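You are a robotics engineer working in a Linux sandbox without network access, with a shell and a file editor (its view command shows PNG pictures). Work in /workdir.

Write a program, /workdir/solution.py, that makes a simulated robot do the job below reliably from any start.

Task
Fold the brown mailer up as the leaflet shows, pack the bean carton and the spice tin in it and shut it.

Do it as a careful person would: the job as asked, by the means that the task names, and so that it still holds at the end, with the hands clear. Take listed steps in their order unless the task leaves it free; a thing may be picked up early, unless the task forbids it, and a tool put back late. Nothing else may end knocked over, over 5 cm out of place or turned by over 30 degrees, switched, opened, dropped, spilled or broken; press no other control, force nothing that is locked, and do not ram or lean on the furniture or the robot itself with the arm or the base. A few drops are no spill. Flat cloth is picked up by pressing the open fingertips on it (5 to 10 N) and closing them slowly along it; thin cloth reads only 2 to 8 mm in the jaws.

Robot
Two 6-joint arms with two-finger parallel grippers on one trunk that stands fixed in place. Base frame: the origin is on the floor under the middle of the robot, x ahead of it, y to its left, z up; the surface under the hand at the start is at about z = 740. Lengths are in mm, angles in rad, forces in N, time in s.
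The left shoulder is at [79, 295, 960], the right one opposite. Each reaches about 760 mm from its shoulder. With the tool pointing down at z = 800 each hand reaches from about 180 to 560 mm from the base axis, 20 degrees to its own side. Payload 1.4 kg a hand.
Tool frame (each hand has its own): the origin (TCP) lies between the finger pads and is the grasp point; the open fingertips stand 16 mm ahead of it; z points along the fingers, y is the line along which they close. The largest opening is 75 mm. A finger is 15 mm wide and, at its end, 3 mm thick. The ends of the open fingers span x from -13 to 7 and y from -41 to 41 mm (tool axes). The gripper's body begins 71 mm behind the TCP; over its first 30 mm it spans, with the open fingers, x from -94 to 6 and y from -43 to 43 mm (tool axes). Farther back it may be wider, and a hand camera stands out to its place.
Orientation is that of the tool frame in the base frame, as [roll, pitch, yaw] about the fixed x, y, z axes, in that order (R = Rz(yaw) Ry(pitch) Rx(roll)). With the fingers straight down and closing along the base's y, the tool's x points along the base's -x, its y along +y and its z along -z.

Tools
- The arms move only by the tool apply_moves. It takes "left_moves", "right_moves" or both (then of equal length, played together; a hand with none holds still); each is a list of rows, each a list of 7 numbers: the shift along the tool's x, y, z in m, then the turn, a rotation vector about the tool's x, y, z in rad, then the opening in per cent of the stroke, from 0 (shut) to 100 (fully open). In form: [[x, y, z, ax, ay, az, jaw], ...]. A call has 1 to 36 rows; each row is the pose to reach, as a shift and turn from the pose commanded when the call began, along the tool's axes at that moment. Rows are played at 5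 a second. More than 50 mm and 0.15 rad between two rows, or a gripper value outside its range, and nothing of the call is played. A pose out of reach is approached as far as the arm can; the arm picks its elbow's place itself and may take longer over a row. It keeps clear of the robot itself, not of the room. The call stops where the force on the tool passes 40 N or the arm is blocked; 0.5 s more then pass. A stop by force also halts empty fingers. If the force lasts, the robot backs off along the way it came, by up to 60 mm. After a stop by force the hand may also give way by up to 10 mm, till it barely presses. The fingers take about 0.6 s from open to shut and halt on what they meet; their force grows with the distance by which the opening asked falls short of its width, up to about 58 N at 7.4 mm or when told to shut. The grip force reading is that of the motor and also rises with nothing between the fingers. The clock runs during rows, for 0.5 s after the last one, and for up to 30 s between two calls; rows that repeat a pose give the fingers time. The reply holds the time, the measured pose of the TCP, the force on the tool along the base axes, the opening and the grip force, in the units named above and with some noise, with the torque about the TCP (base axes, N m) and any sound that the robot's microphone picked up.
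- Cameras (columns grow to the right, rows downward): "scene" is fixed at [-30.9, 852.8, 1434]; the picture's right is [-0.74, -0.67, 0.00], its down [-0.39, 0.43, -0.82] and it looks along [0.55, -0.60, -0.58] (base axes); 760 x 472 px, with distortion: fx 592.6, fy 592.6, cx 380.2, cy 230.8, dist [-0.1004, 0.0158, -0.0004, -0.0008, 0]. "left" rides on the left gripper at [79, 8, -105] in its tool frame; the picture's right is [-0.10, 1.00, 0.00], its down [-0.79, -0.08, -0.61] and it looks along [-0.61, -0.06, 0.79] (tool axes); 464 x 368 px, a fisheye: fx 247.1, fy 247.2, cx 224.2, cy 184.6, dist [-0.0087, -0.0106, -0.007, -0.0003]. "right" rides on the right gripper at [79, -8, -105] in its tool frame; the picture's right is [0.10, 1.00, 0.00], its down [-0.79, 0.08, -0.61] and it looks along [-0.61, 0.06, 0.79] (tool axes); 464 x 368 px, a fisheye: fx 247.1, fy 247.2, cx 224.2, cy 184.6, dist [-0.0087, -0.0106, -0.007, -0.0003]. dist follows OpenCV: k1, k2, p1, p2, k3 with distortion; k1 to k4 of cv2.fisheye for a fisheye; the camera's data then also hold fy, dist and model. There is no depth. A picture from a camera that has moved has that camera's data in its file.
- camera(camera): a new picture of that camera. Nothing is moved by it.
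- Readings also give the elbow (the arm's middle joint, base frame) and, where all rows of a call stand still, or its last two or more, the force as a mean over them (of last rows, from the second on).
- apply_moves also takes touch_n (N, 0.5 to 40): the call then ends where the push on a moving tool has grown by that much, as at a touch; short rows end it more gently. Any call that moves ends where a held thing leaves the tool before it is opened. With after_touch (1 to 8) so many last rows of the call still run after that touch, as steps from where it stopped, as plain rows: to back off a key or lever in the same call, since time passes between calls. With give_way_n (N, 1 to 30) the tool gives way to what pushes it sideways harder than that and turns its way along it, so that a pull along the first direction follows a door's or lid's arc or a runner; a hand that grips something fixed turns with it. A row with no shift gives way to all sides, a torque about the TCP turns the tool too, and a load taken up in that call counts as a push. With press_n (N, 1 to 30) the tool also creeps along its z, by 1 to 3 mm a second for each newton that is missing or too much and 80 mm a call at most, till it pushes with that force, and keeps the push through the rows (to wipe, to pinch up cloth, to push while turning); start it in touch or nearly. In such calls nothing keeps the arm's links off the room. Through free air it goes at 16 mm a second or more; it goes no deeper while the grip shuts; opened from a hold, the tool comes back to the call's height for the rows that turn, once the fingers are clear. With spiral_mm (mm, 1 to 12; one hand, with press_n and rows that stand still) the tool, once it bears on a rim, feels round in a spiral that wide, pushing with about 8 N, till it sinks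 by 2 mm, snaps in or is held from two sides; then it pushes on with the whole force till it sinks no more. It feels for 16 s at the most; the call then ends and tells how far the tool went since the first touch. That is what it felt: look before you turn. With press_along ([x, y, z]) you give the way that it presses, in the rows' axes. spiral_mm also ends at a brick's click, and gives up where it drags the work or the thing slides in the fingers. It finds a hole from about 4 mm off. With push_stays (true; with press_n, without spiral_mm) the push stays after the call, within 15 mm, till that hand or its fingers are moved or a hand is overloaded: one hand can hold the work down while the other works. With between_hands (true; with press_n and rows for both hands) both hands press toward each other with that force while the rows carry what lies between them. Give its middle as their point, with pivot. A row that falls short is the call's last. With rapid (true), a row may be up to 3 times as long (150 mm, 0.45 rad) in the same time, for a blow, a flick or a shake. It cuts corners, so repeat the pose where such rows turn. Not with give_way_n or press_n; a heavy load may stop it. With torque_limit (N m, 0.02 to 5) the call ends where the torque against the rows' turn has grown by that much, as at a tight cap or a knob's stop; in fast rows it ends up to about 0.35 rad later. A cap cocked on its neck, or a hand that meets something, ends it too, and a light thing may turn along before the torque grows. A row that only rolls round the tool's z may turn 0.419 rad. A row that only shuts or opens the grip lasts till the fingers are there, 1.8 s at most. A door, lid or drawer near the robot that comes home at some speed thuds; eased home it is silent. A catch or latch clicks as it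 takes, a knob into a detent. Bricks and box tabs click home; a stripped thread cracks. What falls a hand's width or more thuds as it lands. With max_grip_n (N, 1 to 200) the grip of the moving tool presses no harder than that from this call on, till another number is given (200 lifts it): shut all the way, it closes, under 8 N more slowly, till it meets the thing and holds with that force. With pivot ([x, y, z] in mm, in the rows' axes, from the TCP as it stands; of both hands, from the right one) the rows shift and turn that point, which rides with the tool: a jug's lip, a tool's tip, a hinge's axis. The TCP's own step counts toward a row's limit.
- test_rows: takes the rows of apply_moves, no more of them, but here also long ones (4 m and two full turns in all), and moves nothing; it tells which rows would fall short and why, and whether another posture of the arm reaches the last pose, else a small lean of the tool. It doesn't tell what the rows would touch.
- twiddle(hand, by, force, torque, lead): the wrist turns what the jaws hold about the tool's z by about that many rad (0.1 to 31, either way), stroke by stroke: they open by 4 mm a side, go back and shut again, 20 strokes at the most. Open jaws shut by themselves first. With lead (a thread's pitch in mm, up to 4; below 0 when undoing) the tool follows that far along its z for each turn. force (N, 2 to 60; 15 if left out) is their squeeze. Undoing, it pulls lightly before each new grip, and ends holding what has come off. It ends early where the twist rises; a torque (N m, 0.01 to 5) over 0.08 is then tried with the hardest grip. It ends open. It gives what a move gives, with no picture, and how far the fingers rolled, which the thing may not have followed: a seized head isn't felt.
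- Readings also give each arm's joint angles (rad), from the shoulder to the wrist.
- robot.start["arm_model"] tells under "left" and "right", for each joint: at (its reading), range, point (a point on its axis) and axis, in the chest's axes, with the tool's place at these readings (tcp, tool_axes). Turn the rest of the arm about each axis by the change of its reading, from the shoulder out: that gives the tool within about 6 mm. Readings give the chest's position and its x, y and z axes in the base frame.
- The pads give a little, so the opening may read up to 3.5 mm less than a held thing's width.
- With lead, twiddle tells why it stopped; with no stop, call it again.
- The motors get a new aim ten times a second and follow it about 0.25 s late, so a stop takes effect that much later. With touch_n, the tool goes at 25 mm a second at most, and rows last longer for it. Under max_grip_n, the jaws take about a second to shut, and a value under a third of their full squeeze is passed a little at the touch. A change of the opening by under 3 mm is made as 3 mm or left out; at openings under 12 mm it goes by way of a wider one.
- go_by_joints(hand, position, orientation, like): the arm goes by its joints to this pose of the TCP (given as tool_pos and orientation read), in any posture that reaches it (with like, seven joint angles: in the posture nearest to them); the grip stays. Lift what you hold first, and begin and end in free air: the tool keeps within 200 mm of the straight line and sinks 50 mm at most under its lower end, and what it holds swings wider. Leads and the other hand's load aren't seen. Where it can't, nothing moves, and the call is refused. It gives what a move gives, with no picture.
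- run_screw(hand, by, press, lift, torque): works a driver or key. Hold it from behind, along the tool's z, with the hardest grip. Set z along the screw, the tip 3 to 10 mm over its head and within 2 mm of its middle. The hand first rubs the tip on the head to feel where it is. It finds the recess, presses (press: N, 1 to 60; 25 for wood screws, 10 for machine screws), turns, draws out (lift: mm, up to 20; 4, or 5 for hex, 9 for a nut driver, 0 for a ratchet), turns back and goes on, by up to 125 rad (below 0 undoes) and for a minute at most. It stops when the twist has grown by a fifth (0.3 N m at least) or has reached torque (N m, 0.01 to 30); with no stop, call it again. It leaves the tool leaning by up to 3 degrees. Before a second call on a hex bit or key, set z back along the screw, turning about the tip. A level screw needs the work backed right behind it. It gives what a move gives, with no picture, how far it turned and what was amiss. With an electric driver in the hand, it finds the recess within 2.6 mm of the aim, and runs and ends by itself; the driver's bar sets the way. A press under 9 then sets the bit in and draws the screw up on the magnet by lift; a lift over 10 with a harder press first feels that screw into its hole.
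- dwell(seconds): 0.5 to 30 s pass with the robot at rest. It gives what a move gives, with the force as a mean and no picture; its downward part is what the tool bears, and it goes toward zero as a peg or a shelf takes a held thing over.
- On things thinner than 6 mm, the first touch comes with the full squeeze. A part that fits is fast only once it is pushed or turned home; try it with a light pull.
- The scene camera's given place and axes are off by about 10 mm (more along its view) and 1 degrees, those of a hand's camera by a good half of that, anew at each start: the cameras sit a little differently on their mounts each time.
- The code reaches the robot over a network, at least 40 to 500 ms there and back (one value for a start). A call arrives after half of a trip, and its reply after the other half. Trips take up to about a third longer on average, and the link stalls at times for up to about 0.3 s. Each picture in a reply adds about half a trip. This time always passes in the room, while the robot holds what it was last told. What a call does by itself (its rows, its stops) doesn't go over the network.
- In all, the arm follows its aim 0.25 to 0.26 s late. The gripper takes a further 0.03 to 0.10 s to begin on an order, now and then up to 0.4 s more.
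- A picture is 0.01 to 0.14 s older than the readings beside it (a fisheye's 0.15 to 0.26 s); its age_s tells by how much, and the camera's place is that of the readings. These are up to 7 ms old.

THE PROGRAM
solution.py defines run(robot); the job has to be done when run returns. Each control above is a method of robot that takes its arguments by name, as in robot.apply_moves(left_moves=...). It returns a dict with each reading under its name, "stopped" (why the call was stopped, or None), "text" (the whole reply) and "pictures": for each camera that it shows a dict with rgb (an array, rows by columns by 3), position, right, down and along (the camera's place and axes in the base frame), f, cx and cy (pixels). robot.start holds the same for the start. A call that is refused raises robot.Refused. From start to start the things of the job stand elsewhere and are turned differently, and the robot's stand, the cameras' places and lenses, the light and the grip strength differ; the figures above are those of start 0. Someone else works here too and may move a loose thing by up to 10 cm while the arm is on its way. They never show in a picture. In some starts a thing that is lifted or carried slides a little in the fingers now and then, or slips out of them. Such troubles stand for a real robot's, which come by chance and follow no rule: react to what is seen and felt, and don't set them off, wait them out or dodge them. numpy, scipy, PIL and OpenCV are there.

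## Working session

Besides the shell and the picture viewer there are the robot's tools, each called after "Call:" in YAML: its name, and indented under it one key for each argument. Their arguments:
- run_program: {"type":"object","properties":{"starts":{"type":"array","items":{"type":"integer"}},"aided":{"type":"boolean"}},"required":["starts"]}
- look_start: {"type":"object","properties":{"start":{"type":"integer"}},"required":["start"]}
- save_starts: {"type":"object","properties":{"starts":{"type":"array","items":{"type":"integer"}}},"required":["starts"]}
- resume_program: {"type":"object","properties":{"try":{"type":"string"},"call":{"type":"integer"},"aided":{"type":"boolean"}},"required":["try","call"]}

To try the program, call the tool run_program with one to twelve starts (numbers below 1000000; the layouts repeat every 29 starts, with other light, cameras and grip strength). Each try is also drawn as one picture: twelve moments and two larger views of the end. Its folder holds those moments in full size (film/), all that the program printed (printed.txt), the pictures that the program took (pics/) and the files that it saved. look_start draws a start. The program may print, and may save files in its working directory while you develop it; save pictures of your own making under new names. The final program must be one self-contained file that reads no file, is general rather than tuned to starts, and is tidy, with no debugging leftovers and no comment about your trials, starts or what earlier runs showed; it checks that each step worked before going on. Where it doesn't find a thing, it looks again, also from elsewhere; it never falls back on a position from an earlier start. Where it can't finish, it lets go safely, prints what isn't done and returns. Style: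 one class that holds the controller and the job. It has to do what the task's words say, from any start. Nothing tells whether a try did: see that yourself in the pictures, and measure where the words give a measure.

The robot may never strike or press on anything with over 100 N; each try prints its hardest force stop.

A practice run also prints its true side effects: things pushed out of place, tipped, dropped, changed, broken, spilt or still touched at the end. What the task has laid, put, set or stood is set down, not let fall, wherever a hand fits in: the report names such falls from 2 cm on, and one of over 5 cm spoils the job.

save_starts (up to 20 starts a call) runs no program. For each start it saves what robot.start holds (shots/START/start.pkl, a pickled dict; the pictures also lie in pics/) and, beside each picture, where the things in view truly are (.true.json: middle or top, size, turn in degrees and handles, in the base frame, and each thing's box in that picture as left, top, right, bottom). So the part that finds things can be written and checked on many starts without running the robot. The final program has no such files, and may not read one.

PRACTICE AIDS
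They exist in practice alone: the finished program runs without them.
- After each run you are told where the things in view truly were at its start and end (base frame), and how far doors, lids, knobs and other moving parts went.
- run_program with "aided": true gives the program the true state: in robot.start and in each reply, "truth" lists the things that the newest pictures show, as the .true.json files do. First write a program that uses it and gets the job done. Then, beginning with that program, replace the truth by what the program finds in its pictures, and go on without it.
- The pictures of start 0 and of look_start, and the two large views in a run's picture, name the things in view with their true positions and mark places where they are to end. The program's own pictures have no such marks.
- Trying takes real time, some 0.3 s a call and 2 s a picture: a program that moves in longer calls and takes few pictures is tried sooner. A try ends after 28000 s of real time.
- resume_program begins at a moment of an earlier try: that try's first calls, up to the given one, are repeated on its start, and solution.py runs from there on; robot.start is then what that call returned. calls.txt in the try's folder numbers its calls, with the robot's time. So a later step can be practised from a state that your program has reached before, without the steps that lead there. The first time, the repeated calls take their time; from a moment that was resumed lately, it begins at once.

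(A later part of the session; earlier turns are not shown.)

Call:
resume_program:
  try: "075_start12"
  call: 39
  aided: true

```text
start 12: the program ran to its end; ended at 288 s after 133 calls; force stops 0; side effects: none; picture: runs/084_start12/film.png
truly, at the start (base frame, mm): brown mailer middle [376.0, -12.0, 741.0], turned -94.0 degrees; bean carton middle [499.0, 350.0, 751.0], turned -21.0 degrees; brown mailer inside top [380.0, -13.0, 743.0], turned -94.0 degrees; spice tin middle [559.0, -252.0, 749.0], turned -167.0 degrees; brown mailer right inner wall middle [361.0, -223.0, 741.0], turned to 0.0 degrees (shut 90.0, open 0.0); brown mailer right wall top middle [364.0, -187.0, 741.0], turned to 0.0 degrees (shut 90.0, open 0.0); brown mailer right outer wall middle [367.0, -149.0, 741.0], turned to 0.0 degrees (shut 90.0, open 0.0); brown mailer right front ear middle [273.0, -133.0, 741.0], turned to -0.0 degrees (shut 90.0, open 0.0); brown mailer left inner wall middle [391.0, 199.0, 741.0], turned to 0.0 degrees (shut 90.0, open 0.0); brown mailer right back ear middle [461.0, -146.0, 741.0], turned to 0.0 degrees (shut 90.0, open 0.0); brown mailer left wall top middle [388.0, 162.0, 741.0], turned to 0.0 degrees (shut 90.0, open 0.0); brown mailer left front ear middle [291.0, 122.0, 741.0], turned to -0.0 degrees (shut 90.0, open 0.0)
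truly, at the end (base frame, mm): brown mailer middle [386.0, -43.0, 741.0], turned -179.0 degrees; bean carton middle [499.0, 350.0, 751.0], turned -21.0 degrees; brown mailer inside top [386.0, -47.0, 743.0], turned -179.0 degrees; spice tin middle [498.0, -482.0, 749.0], turned -167.0 degrees; brown mailer front wall middle [384.0, 27.0, 774.0], turned to 75.4 degrees (shut 90.0, open 0.0); brown mailer tuck flap middle [388.0, -140.0, 910.0], turned to -13.2 degrees (shut 90.0, open 0.0); brown mailer right front ear middle [257.0, 24.0, 773.0], turned to -1.3 degrees (shut 90.0, open 0.0); brown mailer lid middle [389.0, -155.0, 822.0], turned to 84.8 degrees (shut 90.0, open 0.0); brown mailer back wall middle [388.0, -137.0, 753.0], turned to 18.9 degrees (shut 90.0, open 0.0); brown mailer right lid wing middle [271.0, -160.0, 823.0], turned to -6.5 degrees (shut 90.0, open 0.0); brown mailer right outer wall middle [249.0, -46.0, 742.0], turned to 0.1 degrees (shut 90.0, open 0.0); brown mailer right back ear middle [261.0, -138.0, 752.0], turned to 0.0 degrees (shut 90.0, open 0.0); brown mailer left front ear middle [512.0, 30.0, 773.0], turned to -1.3 degrees (shut 90.0, open 0.0); brown mailer right wall top middle [211.0, -47.0, 742.0], turned to -0.0 degrees (shut 90.0, open 0.0); brown mailer left lid wing middle [506.0, -155.0, 823.0], turned to -6.5 degrees (shut 90.0, open 0.0); brown mailer left outer wall middle [523.0, -40.0, 742.0], turned to 0.0 degrees (shut 90.0, open 0.0)
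truly, parts that move: brown mailer right inner wall turns from 90 (shut) to 0 (open) degrees: 0 at the start, 0 to 0 on the way, -0 at the end; brown mailer right wall top turns from 90 (shut) to 0 (open) degrees: 0 at the start, -0.1 to 0 on the way, -0 at the end; brown mailer right outer wall turns from 90 (shut) to 0 (open) degrees: 0 at the start, 0 to 0.1 on the way, 0.1 at the end; brown mailer right front ear turns from 90 (shut) to 0 (open) degrees: -0 at the start, -1.3 to -0 on the way, -1.3 at the end; brown mailer left inner wall turns from 90 (shut) to 0 (open) degrees: 0 at the start, 0 to 0 on the way, 0 at the end; brown mailer right back ear turns from 90 (shut) to 0 (open) degrees: 0 at the start, 0 to 0.1 on the way, 0 at the end; brown mailer left wall top turns from 90 (shut) to 0 (open) degrees: 0 at the start, 0 to 0 on the way, -0 at the end; brown mailer left front ear turns from 90 (shut) to 0 (open) degrees: -0 at the start, -1.3 to -0 on the way, -1.3 at the end
) | 379 -30 741 -176 
   land right 3.8 [-2.  0. 10.]
[128] pry:473 r(2 313 1.6) F(-2 3 -1) | 379 -30 741 -176 
[129] pry:475 r(4 310 -1.3) F(2 9 13) | 379 -30 741 -176 
[130] pry:484 r(1 245 147.5) F(2 3 2) | 379 -30 741 -176 back=10 lid=40 tuck=6
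[131] pry:486 r(1 319 159.3) F(-2 -1 -0) | 379 -30 741 -176 back=-0 lid=10 tuck=1
[132] raise_back:519 r(2 336 57.5) F(1 -3 1) | 379 -30 741 -176 
   land right 2.6 [-3.  1.  5.]
[138] raise_back:521 r(1 284 2.4) F(-2 2 -2) | 379 -30 741 -176 
[140] raise_back:528 r(4 11 45.2) F(2 1 8) | 379 -30 741 -176 back=42 wingL=-8 lid=139 wingR=-7
[141] crease_wall:509 r(4 10 42.2) F(2 5 13) | 379 -30 741 -176 wingL=-11 lid=141 tuck=-5 wingR=-11
[142] crease_wall:509 r(4 8 37.1) F(2 7 17) | 379 -30 741 -176 back=44 wingL=-16 lid=142 tuck=-15 wingR=-16
[143] crease_wall:509 r(4 5 29.3) F(2 4 15) | 379 -30 741 -176 back=51 wingL=-19 tuck=-33 wingR=-19
[144] crease_wall:511 r(4 94 57.8) F(-0 1 2) | 379 -30 741 -176 back=18 wingL=-6 lid=112 tuck=-13 wingR=-6
[145] raise_back:530 r(-6 150 68.6) F(2 -1 1) | 379 -30 741 -176 lid=86
[146] unpin:434 l(1 -33 23.5) F(-1 -1 -2) | 379 -30 741 -176 
[147] job:19 l(-1 -169 40.4) F(-0 -1 -1) | 379 -30 741 -176 
[148] job:22 r(27 18 45.0) F(-0 0 1) | 379 -30 741 -176 
[149] pin:424 r(26 18 17.9) F(1 -1 0) | 379 -30 741 -176 
   land right 1.2 [-6. -2. 13.]
[154] pin:425 r(21 14 -0.0) F(5 1 26) | 384 -28 741 -176 
[155] pin:425 r(21 16 -1.2) F(5 -0 26) | 384 -28 741 -176 
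[156] pry:471 l(24 -136 24.5) F(2 -1 1) | 384 -28 741 -176 
   land left 2.5 [-2.  2. 14.]
[162] pry:473 l(24 -129 0.2) F(1 -2 0) | 384 -28 741 -176 
[163] pry:475 l(23 -116 1.9) F(2 -12 1) | 385 -36 741 -176 
[164] pry:484 l(22 -107 35.2) F(-1 -12 0) | 385 -36 741 -176 front=30
[165] pry:486 l(24 -142 38.4) F(-2 2 -2) | 385 -36 741 -176 front=10
[166] raise_front:547 l(24 -134 0.7) F(2 -2 1) | 385 -36 741 -176 
[167] raise_front:549 l(26 -35 38.4) F(-0 -5 3) | 385 -36 741 -176 front=114
     ! right body-front 3
[168] crease_wall:509 l(26 -25 33.0) F(0 -4 4) | 385 -36 741 -176 front=129
[169] crease_wall:509 l(27 -22 30.8) F(3 -17 15) | 385 -38 741 -176 front=132
[170] crease_wall:509 l(25 -16 28.4) F(3 -20 20) | 386 -43 741 -179 front=135
[171] crease_wall:511 l(24 -95 59.4) F(-2 1 -2) | 386 -43 741 -179 front=75
[172] unpin:434 r(17 16 101.9) F(0 2 -2) | 386 -43 741 -179 
[172] end l(37 -108 58.9) F(-1 1 -1) r(23 4 101.9) F(0 2 -2) | 386 -43 741 -179 fearR=-1 fearL=-1 front=75 back=19 wingL=-6 lid=85 tuck=-13 wingR=-6
```

```bash
cd /workdir && head -n 45 runs/084*/trace.txt | cut -c1-150
```

```text
[41] slide:445 l(-173 -81 20.0) F(1 0 2) | 376 -12 741 -94 
   land left 2.7 [-4.  2. 18.]
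[49] slide:445 r(144 139 19.7) F(-1 -1 1) | 376 -12 741 -94 
   land right 4.7 [-0.  1. 10.]
[58] slide:450 l(-170 -81 -0.8) F(-8 -8 18) r(133 139 -0.8) F(8 0 10) | 376 -12 741 -94 
[59] slide:450 l(-174 -78 -1.0) F(1 -13 18) r(146 126 -0.6) F(-5 7 7) | 376 -12 741 -94 
[60] slide:450 l(-173 -33 -1.1) F(0 -9 16) r(166 95 0.3) F(-3 6 10) | 377 -16 742 -108 
[61] slide:450 l(-171 -15 -0.5) F(-4 -15 18) r(181 64 -0.2) F(-3 7 8) | 371 -19 742 -114 
[62] slide:450 l(-159 18 -0.8) F(-6 -14 18) r(193 18 -0.1) F(-0 6 8) | 364 -28 742 -130 
[63] slide:450 l(-147 40 -0.5) F(-8 -16 18) r(196 -17 -0.1) F(1 6 9) | 357 -24 742 -138 
[64] slide:450 l(-131 74 -0.8) F(-10 -15 18) r(192 -52 -0.1) F(2 6 13) | 357 -24 742 -151 
[65] slide:450 l(-108 98 -0.1) F(-12 -15 18) r(179 -85 0.5) F(2 5 6) | 351 -20 742 -162 
[66] slide:450 l(-98 108 -0.5) F(-12 -13 18) r(174 -94 -0.5) F(2 6 7) | 352 -21 742 -167 
[67] slide:454 l(-57 177 60.4) F(0 0 -1) | 368 -30 742 -173 
[68] slide:454 r(171 -92 59.2) F(-0 0 -1) | 369 -29 742 -174 
[70] slide:445 l(-170 -82 19.8) F(-0 -1 0) | 369 -29 742 -174 
   land left 3.7 [ 2. -0. 12.]
[77] slide:445 r(149 147 19.2) F(1 1 1) | 369 -29 742 -174 
     ! right near-robot 146
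   land right 1.7 [-1. -1. 10.]
[81] slide:450 l(-166 -73 -0.9) F(-8 -2 5) r(141 143 -0.7) F(9 2 13) | 369 -29 742 -174 
     ! right near-robot 161
[82] slide:450 l(-164 -67 -2.1) F(8 -12 17) r(140 144 -0.8) F(10 -1 16) | 369 -29 742 -174 
     ! right near-robot 167
[83] slide:454 l(-192 -40 60.9) F(-0 1 -1) | 369 -29 742 -174 
     ! right near-robot 166
[84] slide:454 r(116 132 59.2) F(-1 1 -0) | 369 -29 742 -174 
[86] slide:445 l(-167 -80 18.9) F(0 -1 0) | 369 -29 742 -174 
     ! right near-robot 170
   land left 4.2 [-1.  1. 12.]
[93] slide:445 r(148 146 21.6) F(-0 -0 0) | 369 -29 742 -174 
     ! right near-robot 147
   land right 1.0 [-2. -0. 20.]
[98] slide:450 l(-167 -74 -0.0) F(-9 -5 8) r(131 141 -1.1) F(6 1 6) | 369 -29 742 -174 
     ! right near-robot 165
[99] slide:450 l(-170 -68 -1.1) F(8 -12 15) r(108 138 -0.3) F(3 1 1) | 374 -26 742 -174 
[100] slide:454 l(-189 -43 60.0) F(-1 1 -0) | 379 -30 742 -175 
[101] slide:454 r(114 134 58.2) F(-0 -1 -1) | 379 -30 742 -175 
[104] pin:424 l(3 -38 19.0) F(1 -2 2) | 379 -30 742 -175 
   land left 2.3 [-2.  2.  5.]
[109] pin:425 l(-0 -36 -1.1) F(1 0 14) | 379 -30 741 -176 
[110] pin:425 l(3 -37 -3.4) F(-1 -3 20) | 379 -30 741 -176 
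[111] pry:471 r(7 321 24.8) F(-1 -0 2) | 379 -30 741 -176 
   land right 3.7 [-3.  0. 14.]
[118] pry:473 r(2 311 1.4) F(-2 2 0) | 379 -30 741 -176 
```

```bash
cd /workdir; ls; ls src dev; wc -l src/* dev/*; cat src/00_head.py src/10_model.py
```

```text
dev
pics
runs
shots
solution.py
src
start0
tmp
dev:
__pycache__
bot2.py
bot3.py
box.py
cal.py
coll.py
harness.py
lib.py
mont.py
ops.py
spheres.npy
vis.py

src:
00_head.py
10_model.py
30_motion.py
50_job.py
    139 src/00_head.py
     81 src/10_model.py
    210 src/30_motion.py
    116 src/50_job.py
      0 dev/__pycache__
     63 dev/bot2.py
     49 dev/bot3.py
     65 dev/box.py
     56 dev/cal.py
     20 dev/coll.py
     88 dev/harness.py
    161 dev/lib.py
     15 dev/mont.py
    239 dev/ops.py
      4 dev/spheres.npy
     38 dev/vis.py
   1344 total
"""Folds a roll-end mailer up from its flat blank, packs a carton and a tin in it and shuts it.

Lengths are in mm, forces in N, angles in degrees (joint angles in rad). The mailer's own frame
lies on the table under the middle of its floor, y toward the lid and x toward its right side.
"""
from collections import namedtuple
from types import SimpleNamespace

import cv2
import numpy as np
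from numpy.linalg import inv, norm
from scipy.ndimage import map_coordinates
from scipy.optimize import least_squares
from scipy.spatial.transform import Rotation

HANDS = ('left', 'right')
TABLE = 740.0
UP = np.array([0.0, 0.0, 1.0])
TIP = np.array([5.0, 0.0, 16.0])                    # the fingertips' middle in the tool frame
STROKE = 75.0
JOINTS = [0, 1, 3, 4, 5, 6]                         # the readings that belong to real joints
STIFFNESS = np.array([300, 330, 330, 16, 16, 9.0])  # N m per rad
FRICTION = np.radians([.07, .3, .17, .8, .8, .7])   # how far a joint trails its command
SAG = np.radians([0, 0, 0, .45, 0, -.15])
WRIST = np.array([[88, 0, -122, 18], [-45, 0, -235, 48], [-112, 0, -175, 33], [-44, 0, -80, 50]])
TRUNK = 178                                         # the balls of WRIST stay ahead of this x

Way = namedtuple('Way', 'axes tip force gap')


class Snag(Exception):
    """A step has not worked."""


def vec(*values):
    return np.array(values, float)


def unit(v):
    return np.asarray(v, float) / norm(v)


def cos_sin(degrees):
    return np.cos(np.radians(degrees)), np.sin(np.radians(degrees))


def wrap(degrees):
    return (degrees + 180) % 360 - 180


def spin(vector):
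    return cv2.Rodrigues(np.asarray(vector, float))[0]


def unspin(axes):
    return Rotation.from_matrix(axes).as_rotvec()


def rx(degrees):
    return spin([np.radians(degrees), 0, 0])


def ry(degrees):
    return spin([0, np.radians(degrees), 0])


def rz(degrees):
    return spin([0, 0, np.radians(degrees)])


def pose(axes=np.eye(3), origin=(0, 0, 0)):
    matrix = np.eye(4)
    matrix[:3, :3], matrix[:3, 3] = axes, origin
    return matrix


def flat_pose(x, y, yaw):
    return pose(rz(yaw), (x, y, TABLE))


def yaw_of(frame):
    return np.degrees(np.arctan2(frame[1, 0], frame[0, 0]))


def twist(six):
    return pose(spin(six[3:]), six[:3])


def untwist(frame):
    return np.r_[frame[:3, 3], unspin(frame[:3, :3])]


def hinged(point, axis, degrees):
    axes = spin(np.radians(degrees) * np.asarray(axis, float))
    return pose(axes, point - axes @ point)


def apply(frame, points):
    return np.asarray(points, float) @ frame[:3, :3].T + frame[:3, 3]


def aim(azimuth, tilt):
    """Tool axes whose fingers lean by tilt from straight down toward the azimuth."""
    return rz(azimuth) @ ry(-tilt) @ np.diag([-1.0, 1, -1])


def blend(a, b, share):
    """The way that lies this share of the way from a to b."""
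    return Way(a.axes @ spin(share * unspin(a.axes.T @ b.axes)),
               *(u + share * (v - u) for u, v in zip(a[1:], b[1:])))


def forward(arm, q):
    """The tool's pose at these joint angles, and its Jacobian."""
    frame, axes, points = np.eye(4), [], []
    for axis, point, angle in zip(arm.axes, arm.points, q - arm.zero):
        axes.append(frame[:3, :3] @ axis)
        points.append(apply(frame, point))
        frame = frame @ hinged(point, axis, np.degrees(angle))
    frame = frame @ arm.tool
    return frame, np.r_[np.cross(axes, frame[:3, 3] - points).T, np.transpose(axes)]


def inverse(arm, way, q=None):
    """Joint angles that put the fingertips at the way, or None."""
    origin = way.tip - way.axes @ TIP
    if q is None:
        bearing = np.arctan2(*(origin - arm.points[0])[1::-1])
        q = vec(bearing * arm.axes[0, 2], .7, 1.4, 1, 1.57, 0)
    weight = vec(1, 1, 1, 200, 200, 200)
    for _ in range(60):
        frame, jacobian = forward(arm, q)
        error = weight * np.r_[origin - frame[:3, 3], unspin(way.axes @ frame[:3, :3].T)]
        if norm(error) < .05:
            return q
        jacobian = jacobian * weight[:, None]
        step = np.linalg.solve(jacobian.T @ jacobian + 25 * np.eye(6), jacobian.T @ error)
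        q = np.clip(q + step * min(1, .4 / np.abs(step).max()), *arm.limits.T)
    return None
def orthonormal(matrix):
    left, _, right = np.linalg.svd(matrix)
    return left @ right


def camera_pose(picture):
    axes = np.c_[picture['right'], picture['down'], picture['along']]
    return pose(orthonormal(axes), picture['position'])


def mirrored(outline):
    return [(-x, y) for x, y in outline[::-1]]


def make_panels():
    """Each panel's parent, a point and the axis of its hinge, and its outline in the blank."""
    middle = {
        'floor': (None, 0, [(103.3, -61.6), (103.3, 61.6)]),
        'front': ('floor', -61.6, [(10, -129), (100, -129), (100, -61.6)]),
        'back': ('floor', 61.7, [(100, 61.7), (100, 129.6)]),
        'lid': ('back', 129.6, [(92, 129.6), (92, 249.3)]),
        'tuck': ('lid', 249.3, [(86, 249.3), (86, 292), (81, 304), (69, 310.5)])}
    sides = {
        'front ear': ('front', 100, [(100, -128), (131, -125), (155.5, -112), (155.5, -67),
                                     (100, -66)]),
        'back ear': ('back', 100, [(100, 66), (155.5, 67), (155.5, 112), (131, 125), (100, 128)]),
        'wing': ('lid', 92, [(92, 133), (110, 140.5), (122, 150), (133, 162), (143, 175),
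                             (149, 185), (149, 222), (92, 243)]),
        'outer': ('floor', 103.3, [(103.3, -62), (171.3, -62), (171.3, 62), (103.3, 62)]),
        'ridge': ('outer', 171.3, [(171.3, -58.5), (178, -58.5), (178, 58.5), (171.3, 58.5)]),
        'inner': ('ridge', 178, [(178, -58.5), (242, -55.7), (242, -45), (245, -42), (245, -23),
                                 (242, -20), (242, 20), (245, 23), (245, 42), (242, 45),
                                 (242, 55.7), (178, 58.5)])}
    panels = {name: (parent, vec(0, y, 0), vec(np.sign(y), 0, 0), np.array(half + mirrored(half)))
              for name, (parent, y, half) in middle.items()}
    for name, (parent, x, outline) in sides.items():
        for side in (1, -1):
            panels[name, side] = ((parent, side) if parent in sides else parent,
                                  vec(side * x, 0, 0), vec(0, -side, 0),
                                  np.array(outline if side > 0 else mirrored(outline)))
    return panels


PANELS = make_panels()
HINGES = list(PANELS)[1:]
NOTCHES = {'front ear': ((163, -68), (173, -79)), 'back ear': ((163, 68), (173, 79)),
           'wing': ((122, 137), (140, 143)), 'tuck': ((94, 250), (106, 258))}


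def panel_frames(folds):
    """Each panel's middle plane in the mailer's frame."""
    frames = {'floor': pose(origin=1.5 * UP)}
    for name in HINGES:
        parent, point, axis, _ = PANELS[name]
        frames[name] = frames[parent] @ hinged(point, axis, folds[name])
    return frames


def between(start, goal):
    """Poses on the table that lead from the start to the goal in small steps."""
    turn = wrap(yaw_of(goal) - yaw_of(start))
    count = 1 + int(max(norm(goal[:3, 3] - start[:3, 3]), 3.5 * abs(turn)) / 14)
    return [pose(rz(turn * share) @ start[:3, :3], (start + share * (goal - start))[:3, 3])
            for share in np.linspace(0, 1, count + 1)]


def notch_track(notch, frames):
    """Where a fingertip goes that enters a notch and rides in it through the frames."""
    name, side = notch
    inside, outside = (vec(side * x, y, 0) for x, y in NOTCHES[name])
    return np.array([apply(frames[0], outside), *[apply(frame, inside) for frame in frames]])


def across(lean, tilt=10):
    """Fingers that close along the mailer's y, leaning to its front by lean and to its left."""
    return rx(-lean) @ aim(180, tilt)


def along(lean, tilt):
    """Fingers that close along the mailer's x, leaning to its left by lean and to its back."""
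    return ry(lean) @ aim(90, tilt)wc: dev/__pycache__: Is a directory
```

```bash
cd /workdir; cat src/30_motion.py src/50_job.py
```

```text
class Packer:
    """The controller and the job."""

    def __init__(self, robot):
        self.robot = robot
        self.reply = robot.start
        self.arms = {hand: self.new_arm(hand) for hand in HANDS}
        self.box = np.eye(4)
        self.folds = dict.fromkeys(HINGES, 0.0)
        self.clicks = 0
        self.pinned = None
        self.assign('right')

    # ---- Arms

    def new_arm(self, hand):
        model, chest = self.reply['arm_model'][hand], vec(*self.reply['chest position'])
        read = self.read_pose(hand)
        arm = SimpleNamespace(
            zero=np.array(model['at'])[JOINTS], limits=np.array(model['range'])[JOINTS],
            points=np.array(model['point'])[JOINTS] + chest,
            axes=np.array([unit(model['axis'][joint]) for joint in JOINTS]),
            tool=pose(orthonormal(np.transpose(model['tool_axes'])), model['tcp'] + chest),
            mount=inv(read) @ camera_pose(self.reply['pictures'][hand]),
            bias=np.zeros(6), shift=np.zeros(3), drift=np.zeros(6), told=read)
        arm.q = arm.pull = self.read_joints(hand)
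        arm.way = Way(read[:3, :3], apply(read, TIP), np.zeros(3), STROKE)
        return arm

    def read_pose(self, hand):
        axes = Rotation.from_euler('xyz', self.reply[hand + '_orientation']).as_matrix()
        return pose(axes, self.reply[hand + '_tool_pos'])

    def read_joints(self, hand):
        return np.array(self.reply[hand + '_joint angles'])[JOINTS]

    def read_force(self, hand):
        return np.array(self.reply.get(hand + '_mean force', self.reply[hand + '_wrist_force']))

    def read_gap(self, hand):
        return self.reply[hand + '_finger_gap']

    def tool_pose(self, hand):
        """Where the tool truly is, as far as is known."""
        arm = self.arms[hand]
        return pose(origin=arm.shift) @ forward(arm, self.read_joints(hand) + arm.bias)[0]

    def call(self, control, **arguments):
        self.reply = getattr(self.robot, control)(**arguments)
        self.clicks += self.reply['text'].count('click')
        return self.reply

    def picture(self, camera):
        return self.robot.camera(camera=camera)['pictures'][camera]

    def reaches(self, hand, way, margin=.2):
        """Whether the hand gets to the way well within its joints' ranges and off the trunk."""
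        arm = self.arms[hand]
        if ((WRIST[:, :3] - TIP) @ way.axes[0] + way.tip[0] - WRIST[:, 3]).min() < TRUNK:
            return False
        q = inverse(arm, way)
        return q is not None and np.abs(arm.limits.T - q).min() > margin

    def command(self, arm, way):
        """The pose to ask of the soft joints so that the tips get to the way with its force."""
        q = inverse(arm, way, arm.q)
        if q is None:
            raise Snag('a pose is out of reach')
        wrench = np.r_[way.force, np.cross(way.axes @ TIP, way.force)]
        pull = q + forward(arm, q)[1].T @ wrench / 1000 / STIFFNESS
        arm.drift = np.clip(arm.drift + (pull - arm.pull) / (.4 * FRICTION), -1, 1)
        arm.q, arm.pull, arm.way = q, pull, way
        return forward(arm, pull - arm.bias + SAG + FRICTION * arm.drift)[0]

    def settle(self, hand):
        """Take the place where the hand has got to as its aim."""
        arm = self.arms[hand]
        arm.q = arm.pull = self.read_joints(hand) + arm.bias
        frame = forward(arm, arm.q)[0]
        arm.way = Way(frame[:3, :3], apply(frame, TIP), np.zeros(3), arm.way.gap)

    def legs(self, ways):
        """Per leg of the ways, each moving hand's aim; a pin answers the working hand's push."""
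        last = {hand: self.arms[hand].way for hand in HANDS}
        for index in range(max(map(len, ways.values()))):
            leg = {}
            for hand, path in ways.items():
                way = path[min(index, len(path) - 1)]
                leg[hand] = way._replace(tip=way.tip - self.arms[hand].shift,
                                         gap=last[hand].gap if way.gap is None else way.gap)
            if self.pinned and self.helper not in ways:
                answer = leg[self.worker].force * [-.6, -.6, 0] - self.pinned * UP
                leg[self.helper] = last[self.helper]._replace(force=answer)
            last.update(leg)
            yield leg

    def play(self, ways, step=30, hold=0, **options):
        """Move the hands through their ways together, by at most step a row."""
        rows = []
        for leg in self.legs(ways):
            starts = {hand: self.arms[hand].way for hand in leg}
            count = max(max(norm(b.tip - a.tip) / step, norm(unspin(a.axes.T @ b.axes)) / .13,
                            norm(b.force - a.force) / 5, .5)
                        for a, b in zip(starts.values(), leg.values()))
            for share in np.linspace(0, 1, int(np.ceil(count - .01)) + 1)[1:]:
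                row = {}
                for hand in leg:
                    way = blend(starts[hand], leg[hand], share)
                    row[hand] = self.command(self.arms[hand], way), way.gap
                rows += self.bridge(rows[-1] if rows else None, row)
        rows += rows[-1:] * hold
        for first in range(0, len(rows), 36):
            self.send(rows[first:first + 36], options)

    def bridge(self, before, row):
        """The row, after as many rows as the controller needs between it and the one before."""
        starts = {hand: before[hand][0] if before else self.arms[hand].told for hand in row}
        steps = {hand: untwist(inv(starts[hand]) @ row[hand][0]) for hand in row}
        count = 1 + int(max(max(norm(s[:3]) / 48, norm(s[3:]) / .145) for s in steps.values()))
        return [{hand: (starts[hand] @ twist(steps[hand] * index / count), row[hand][1])
                 for hand in row} for index in range(1, count + 1)]

    def send(self, rows, options):
        moves = {}
        for hand in rows[0]:
            back = inv(self.arms[hand].told)
            moves[hand + '_moves'] = [
                (untwist(back @ row[hand][0]) / [1000, 1000, 1000, 1, 1, 1]).tolist()
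                + [float(np.clip(100 * row[hand][1] / STROKE, 0, 100))] for row in rows]
        reply = self.call('apply_moves', **moves, **options)
        for hand in rows[0]:
            self.arms[hand].told = rows[-1][hand][0]
        if reply['stopped'] or 'out of reach' in reply['text']:
            for hand in rows[0]:
                self.arms[hand].told = self.read_pose(hand)
                self.settle(hand)
            self.pinned = None
            raise Snag(reply['stopped'] or 'a pose is out of reach')

    def jump(self, hand, way):
        """Go to a way in free air by the joints."""
        arm = self.arms[hand]
        way = way._replace(tip=way.tip - arm.shift, gap=arm.way.gap)
        q = inverse(arm, way)
        if q is None:
            raise Snag('a pose is out of reach')
        arm.q = q
        told = self.command(arm, way)
        self.call('go_by_joints', hand=hand, position=told[:3, 3].tolist(),
                  orientation=Rotation.from_matrix(told[:3, :3]).as_euler('xyz').tolist(),
                  like=np.insert(q, 2, 0).tolist())
        arm.told = told

    # ---- Moves in the mailer's frame

    def assign(self, worker, side=1):
        """Name the working hand; with side -1 all ways are mirrored to the mailer's left."""
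        self.worker, self.helper = worker, HANDS[worker == 'left']
        self.mirror = vec(side, 1, 1)

    def way(self, axes, tip, force=(0, 0, 0), gap=None):
        frame = self.box[:3, :3] * self.mirror
        return Way(frame @ axes * self.mirror[[1, 0, 2]], apply(self.box, tip * self.mirror),
                   frame @ force, gap)

    def work(self, *ways, **options):
        self.play({self.worker: ways}, **options)

    def help(self, *ways, **options):
        self.play({self.helper: ways}, **options)

    def tip(self, hand):
        return apply(inv(self.box) @ self.tool_pose(hand), TIP) * self.mirror

    def land(self, hand, way):
        """Lower the fingertips onto the surface on which the way lies, and learn their height."""
        self.play({hand: [way._replace(tip=way.tip + 7 * UP)]})
        for depth in range(-3, 16, 2):
            self.play({hand: [way._replace(tip=way.tip - depth * UP)]}, step=3, hold=1)
            height = apply(self.tool_pose(hand), TIP)[2] - way.tip[2]
            push = self.read_force(hand)[2]
            if push > 9 or (push > 4.5 and height + depth > 2.5):
                self.arms[hand].shift = self.arms[hand].shift - (height + .07 * push) * UP
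                return
        raise Snag('the fingers have met no surface')

    def bear_down(self, hand, way, push):
        """Press the fingertips on a surface; gives the force to ask for that push."""
        arm = self.arms[hand]
        self.land(hand, way)
        self.settle(hand)
        anchor = arm.way._replace(tip=arm.way.tip + arm.shift)
        self.play({hand: [anchor._replace(force=-.6 * push * UP)]}, hold=1)
        asked = push * np.clip(.6 * push / max(self.read_force(hand)[2], 1), .5, 1.5)
        self.play({hand: [anchor._replace(force=-asked * UP)]}, hold=1)
        return asked

    def pin(self, axes, x, y, push=20):
        """Hold the mailer's floor down with the helping hand while the other one works."""
        self.help(self.way(axes, (x, y, 22), gap=0))
        self.pinned = self.bear_down(self.helper, self.way(axes, (x, y, 3)), push)

    def let_up(self, hand, height=25):
        arm = self.arms[hand]
        eased = arm.way._replace(tip=arm.way.tip + arm.shift, force=np.zeros(3))
        self.play({hand: [eased, eased._replace(tip=eased.tip + height * UP)]})

    def unpin(self, height=25):
        self.pinned = None
        self.let_up(self.helper, height)

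    # ---- Moving the blank

    def slide(self, notches, goal, push=7):
        """Push the blank to the goal between two fingertips that stand in opposite notches."""
        ways = {}
        for hand, notch in zip(HANDS, notches):
            track = notch_track(notch, between(self.box, goal))
            axes = self.leaning(hand, track)
            self.jump(hand, Way(axes, track[0] + 50 * UP, np.zeros(3), None))
            self.play({hand: [Way(axes, track[0] + 20 * UP, np.zeros(3), 0)]})
            self.land(hand, Way(axes, track[0], np.zeros(3), 0))
            ways[hand] = [Way(axes, tip, push * (.7 * step / max(norm(step), 2) - UP), 0)
                          for tip, step in zip(track[1:], np.diff(track, axis=0))]
        for first in [0, *range(1, len(track) - 1, 3)]:
            self.play({hand: ways[hand][first:first + (3 if first else 1)] for hand in HANDS})
            for hand in HANDS:
                self.arms[hand].shift[2] -= apply(self.tool_pose(hand), TIP)[2] - TABLE + .4
        for hand in HANDS:
            self.let_up(hand, 60)

    def leaning(self, hand, track):
        """Tool axes, leaning in from the hand's side, with which it can follow the track."""
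        for tilt in (10, 20, 30):
            for azimuth in (55, 35, 75, 15, 95):
                axes = aim(azimuth if hand == 'right' else -azimuth, tilt)
                if all(self.reaches(hand, Way(axes, tip, 0, 0)) for tip in
                       (track[0] + 50 * UP, *track[::3], track[-1], track[-1] + 60 * UP)):
                    return axes

    # ---- Folding

    def pry(self, axes, edge, inward, hinge, push, lift, upto, follow=0):
        """Raise a panel that lies flat by the friction of a fingertip pushed against its edge."""
        edge, inward, hinge = vec(*edge, 0), vec(*inward, 0), vec(*hinge, 0)
        before = edge - 10 * inward
        self.work(self.way(axes, before + 25 * UP, gap=0))
        self.land(self.worker, self.way(axes, before))
        self.work(self.way(axes, before + 1.5 * UP), self.way(axes, edge + 3 * inward + UP),
                  step=5, hold=1)
        self.work(*[self.way(axes, edge + 3 * inward - UP, share * push * inward - 3 * UP)
                    for share in (0, 0, .33, .67, 1)], hold=1)
        ways = []
        for angle in range(0, upto + 1, 2):
            swing = hinged(hinge, np.cross(UP, inward), angle)
            point = apply(swing, edge + .5 * UP)
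            force = swing[:3, :3] @ (push * inward + lift * min(1, angle / 18) * UP)
            turned = spin(follow * unspin(swing[:3, :3])) @ axes
            ways.append(self.way(turned, point + 3 * inward, force))
        self.work(*ways)
        held = (self.tip(self.worker) - point) @ inward < 20
        self.work(self.way(turned, point - 8 * inward + 5 * UP),
                  self.way(turned, before + (point[2] + 5) * UP), step=20)
        return held

    def on_wall(self, end, angle, axes, reach, depth, force=1, x=0):
        """A way with the fingertips at the outer face of the back (end 1) or the front wall."""
        c, s = cos_sin(angle)
        outward, inward = vec(0, end * c, s), vec(0, -end * s, c)
        tip = vec(x, end * 61.7, 1.5) + reach * outward - depth * inward
        return self.way(axes, np.maximum(tip, (-np.inf, -np.inf, 1)), force * 370 / reach * inward)

    def wall_angle(self, end):
        """The angle of a wall, as told by the fingertips that press on it."""
        _, y, z = self.tip(self.worker) - vec(0, end * 61.7, 1.5)
        return np.degrees(np.arctan2(z, end * y) - np.arcsin(4 / np.hypot(y, z)))

    def crease_wall(self, end, angle, target, axes, x=0):
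        """Press a wall on from this angle till it is at the target, then let it spring back."""
        for _ in range(8):
            short = target - self.wall_angle(end)
            if short < 1.5 or norm(self.read_force(self.worker)) > 28:
                break
            angles = angle + np.linspace(0, min(7, short + 1), 4)[1:]
            self.work(*[self.on_wall(end, a, axes(a), 57, 4.5, x=x) for a in angles], hold=1)
            angle = angles[-1]
        self.work(*[self.on_wall(end, a, axes(a), 57, 4.5, np.interp(a, [95, 150], [0, .8]), x)
                    for a in np.arange(self.wall_angle(end), 84, -10)],
                  self.way(axes(85), (x, end * 95, 60)))

    def raise_back(self, target):
        def axes(angle):
            return across(np.interp(angle, [70, 150], [57, 20]), np.interp(angle, [40, 100], [28, 12]))

        self.work(self.way(axes(0), (0, 335, 60)))
        self.land(self.worker, self.way(axes(0), (0, 330, 0)))
        self.work(self.way(axes(0), (0, 330, 2)), self.way(axes(0), (0, 285, 2)), step=12, hold=1)
        ways = []
        for angle in [*range(6, 61, 4), *range(63, 106, 3), *range(110, 139, 4)]:
            way = self.on_wall(1, angle, axes(angle), np.interp(angle, [60, 105], [222, 54]),
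                               np.interp(angle, [0, 30, 55], [20, 14, 3]),
                               np.interp(angle, [5, 25], [0, 1]))
            ways.append(way)
        self.work(*ways, step=45)
        self.crease_wall(1, 138, target, axes)
        self.work(self.way(across(50), (0, 150, 70)))

    def raise_front(self, target, x=22):
        def axes(angle):
            return across(-np.interp(angle, [20, 90, 145], [0, 35, 48]), 15)

        def on_edge(angle):
            c, s = cos_sin(angle)
            share = np.interp(angle, [85, 110], [0, 1])
            under = vec(x, -67.8 - 67.4 * c - 1.5 * s, max(.5, 67.4 * s - 1.5 * c - 11.5))
            behind = vec(x, -61.6 - 55 * c - 4.5 * s, 1.5 + 55 * s - 1.5 * c)
            force = (np.interp(angle, [10, 28], [0, 5.6]) * vec(0, s, c)
                     + np.interp(angle, [40, 80], [9, 0]) * vec(0, c, -s))
            return under + share * (behind - under), force

        start = self.folds['front']
        tip = on_edge(start)[0]
        self.work(self.way(axes(start), tip + vec(0, -10, 1)), self.way(axes(start), tip + vec(0, 2, 0)),
                  step=8, hold=1)
        self.work(*[self.way(axes(a), *on_edge(a)) for a in [start, *np.arange(start, 135, 6)]], hold=1)
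        self.crease_wall(-1, 134, target, axes, x)
```

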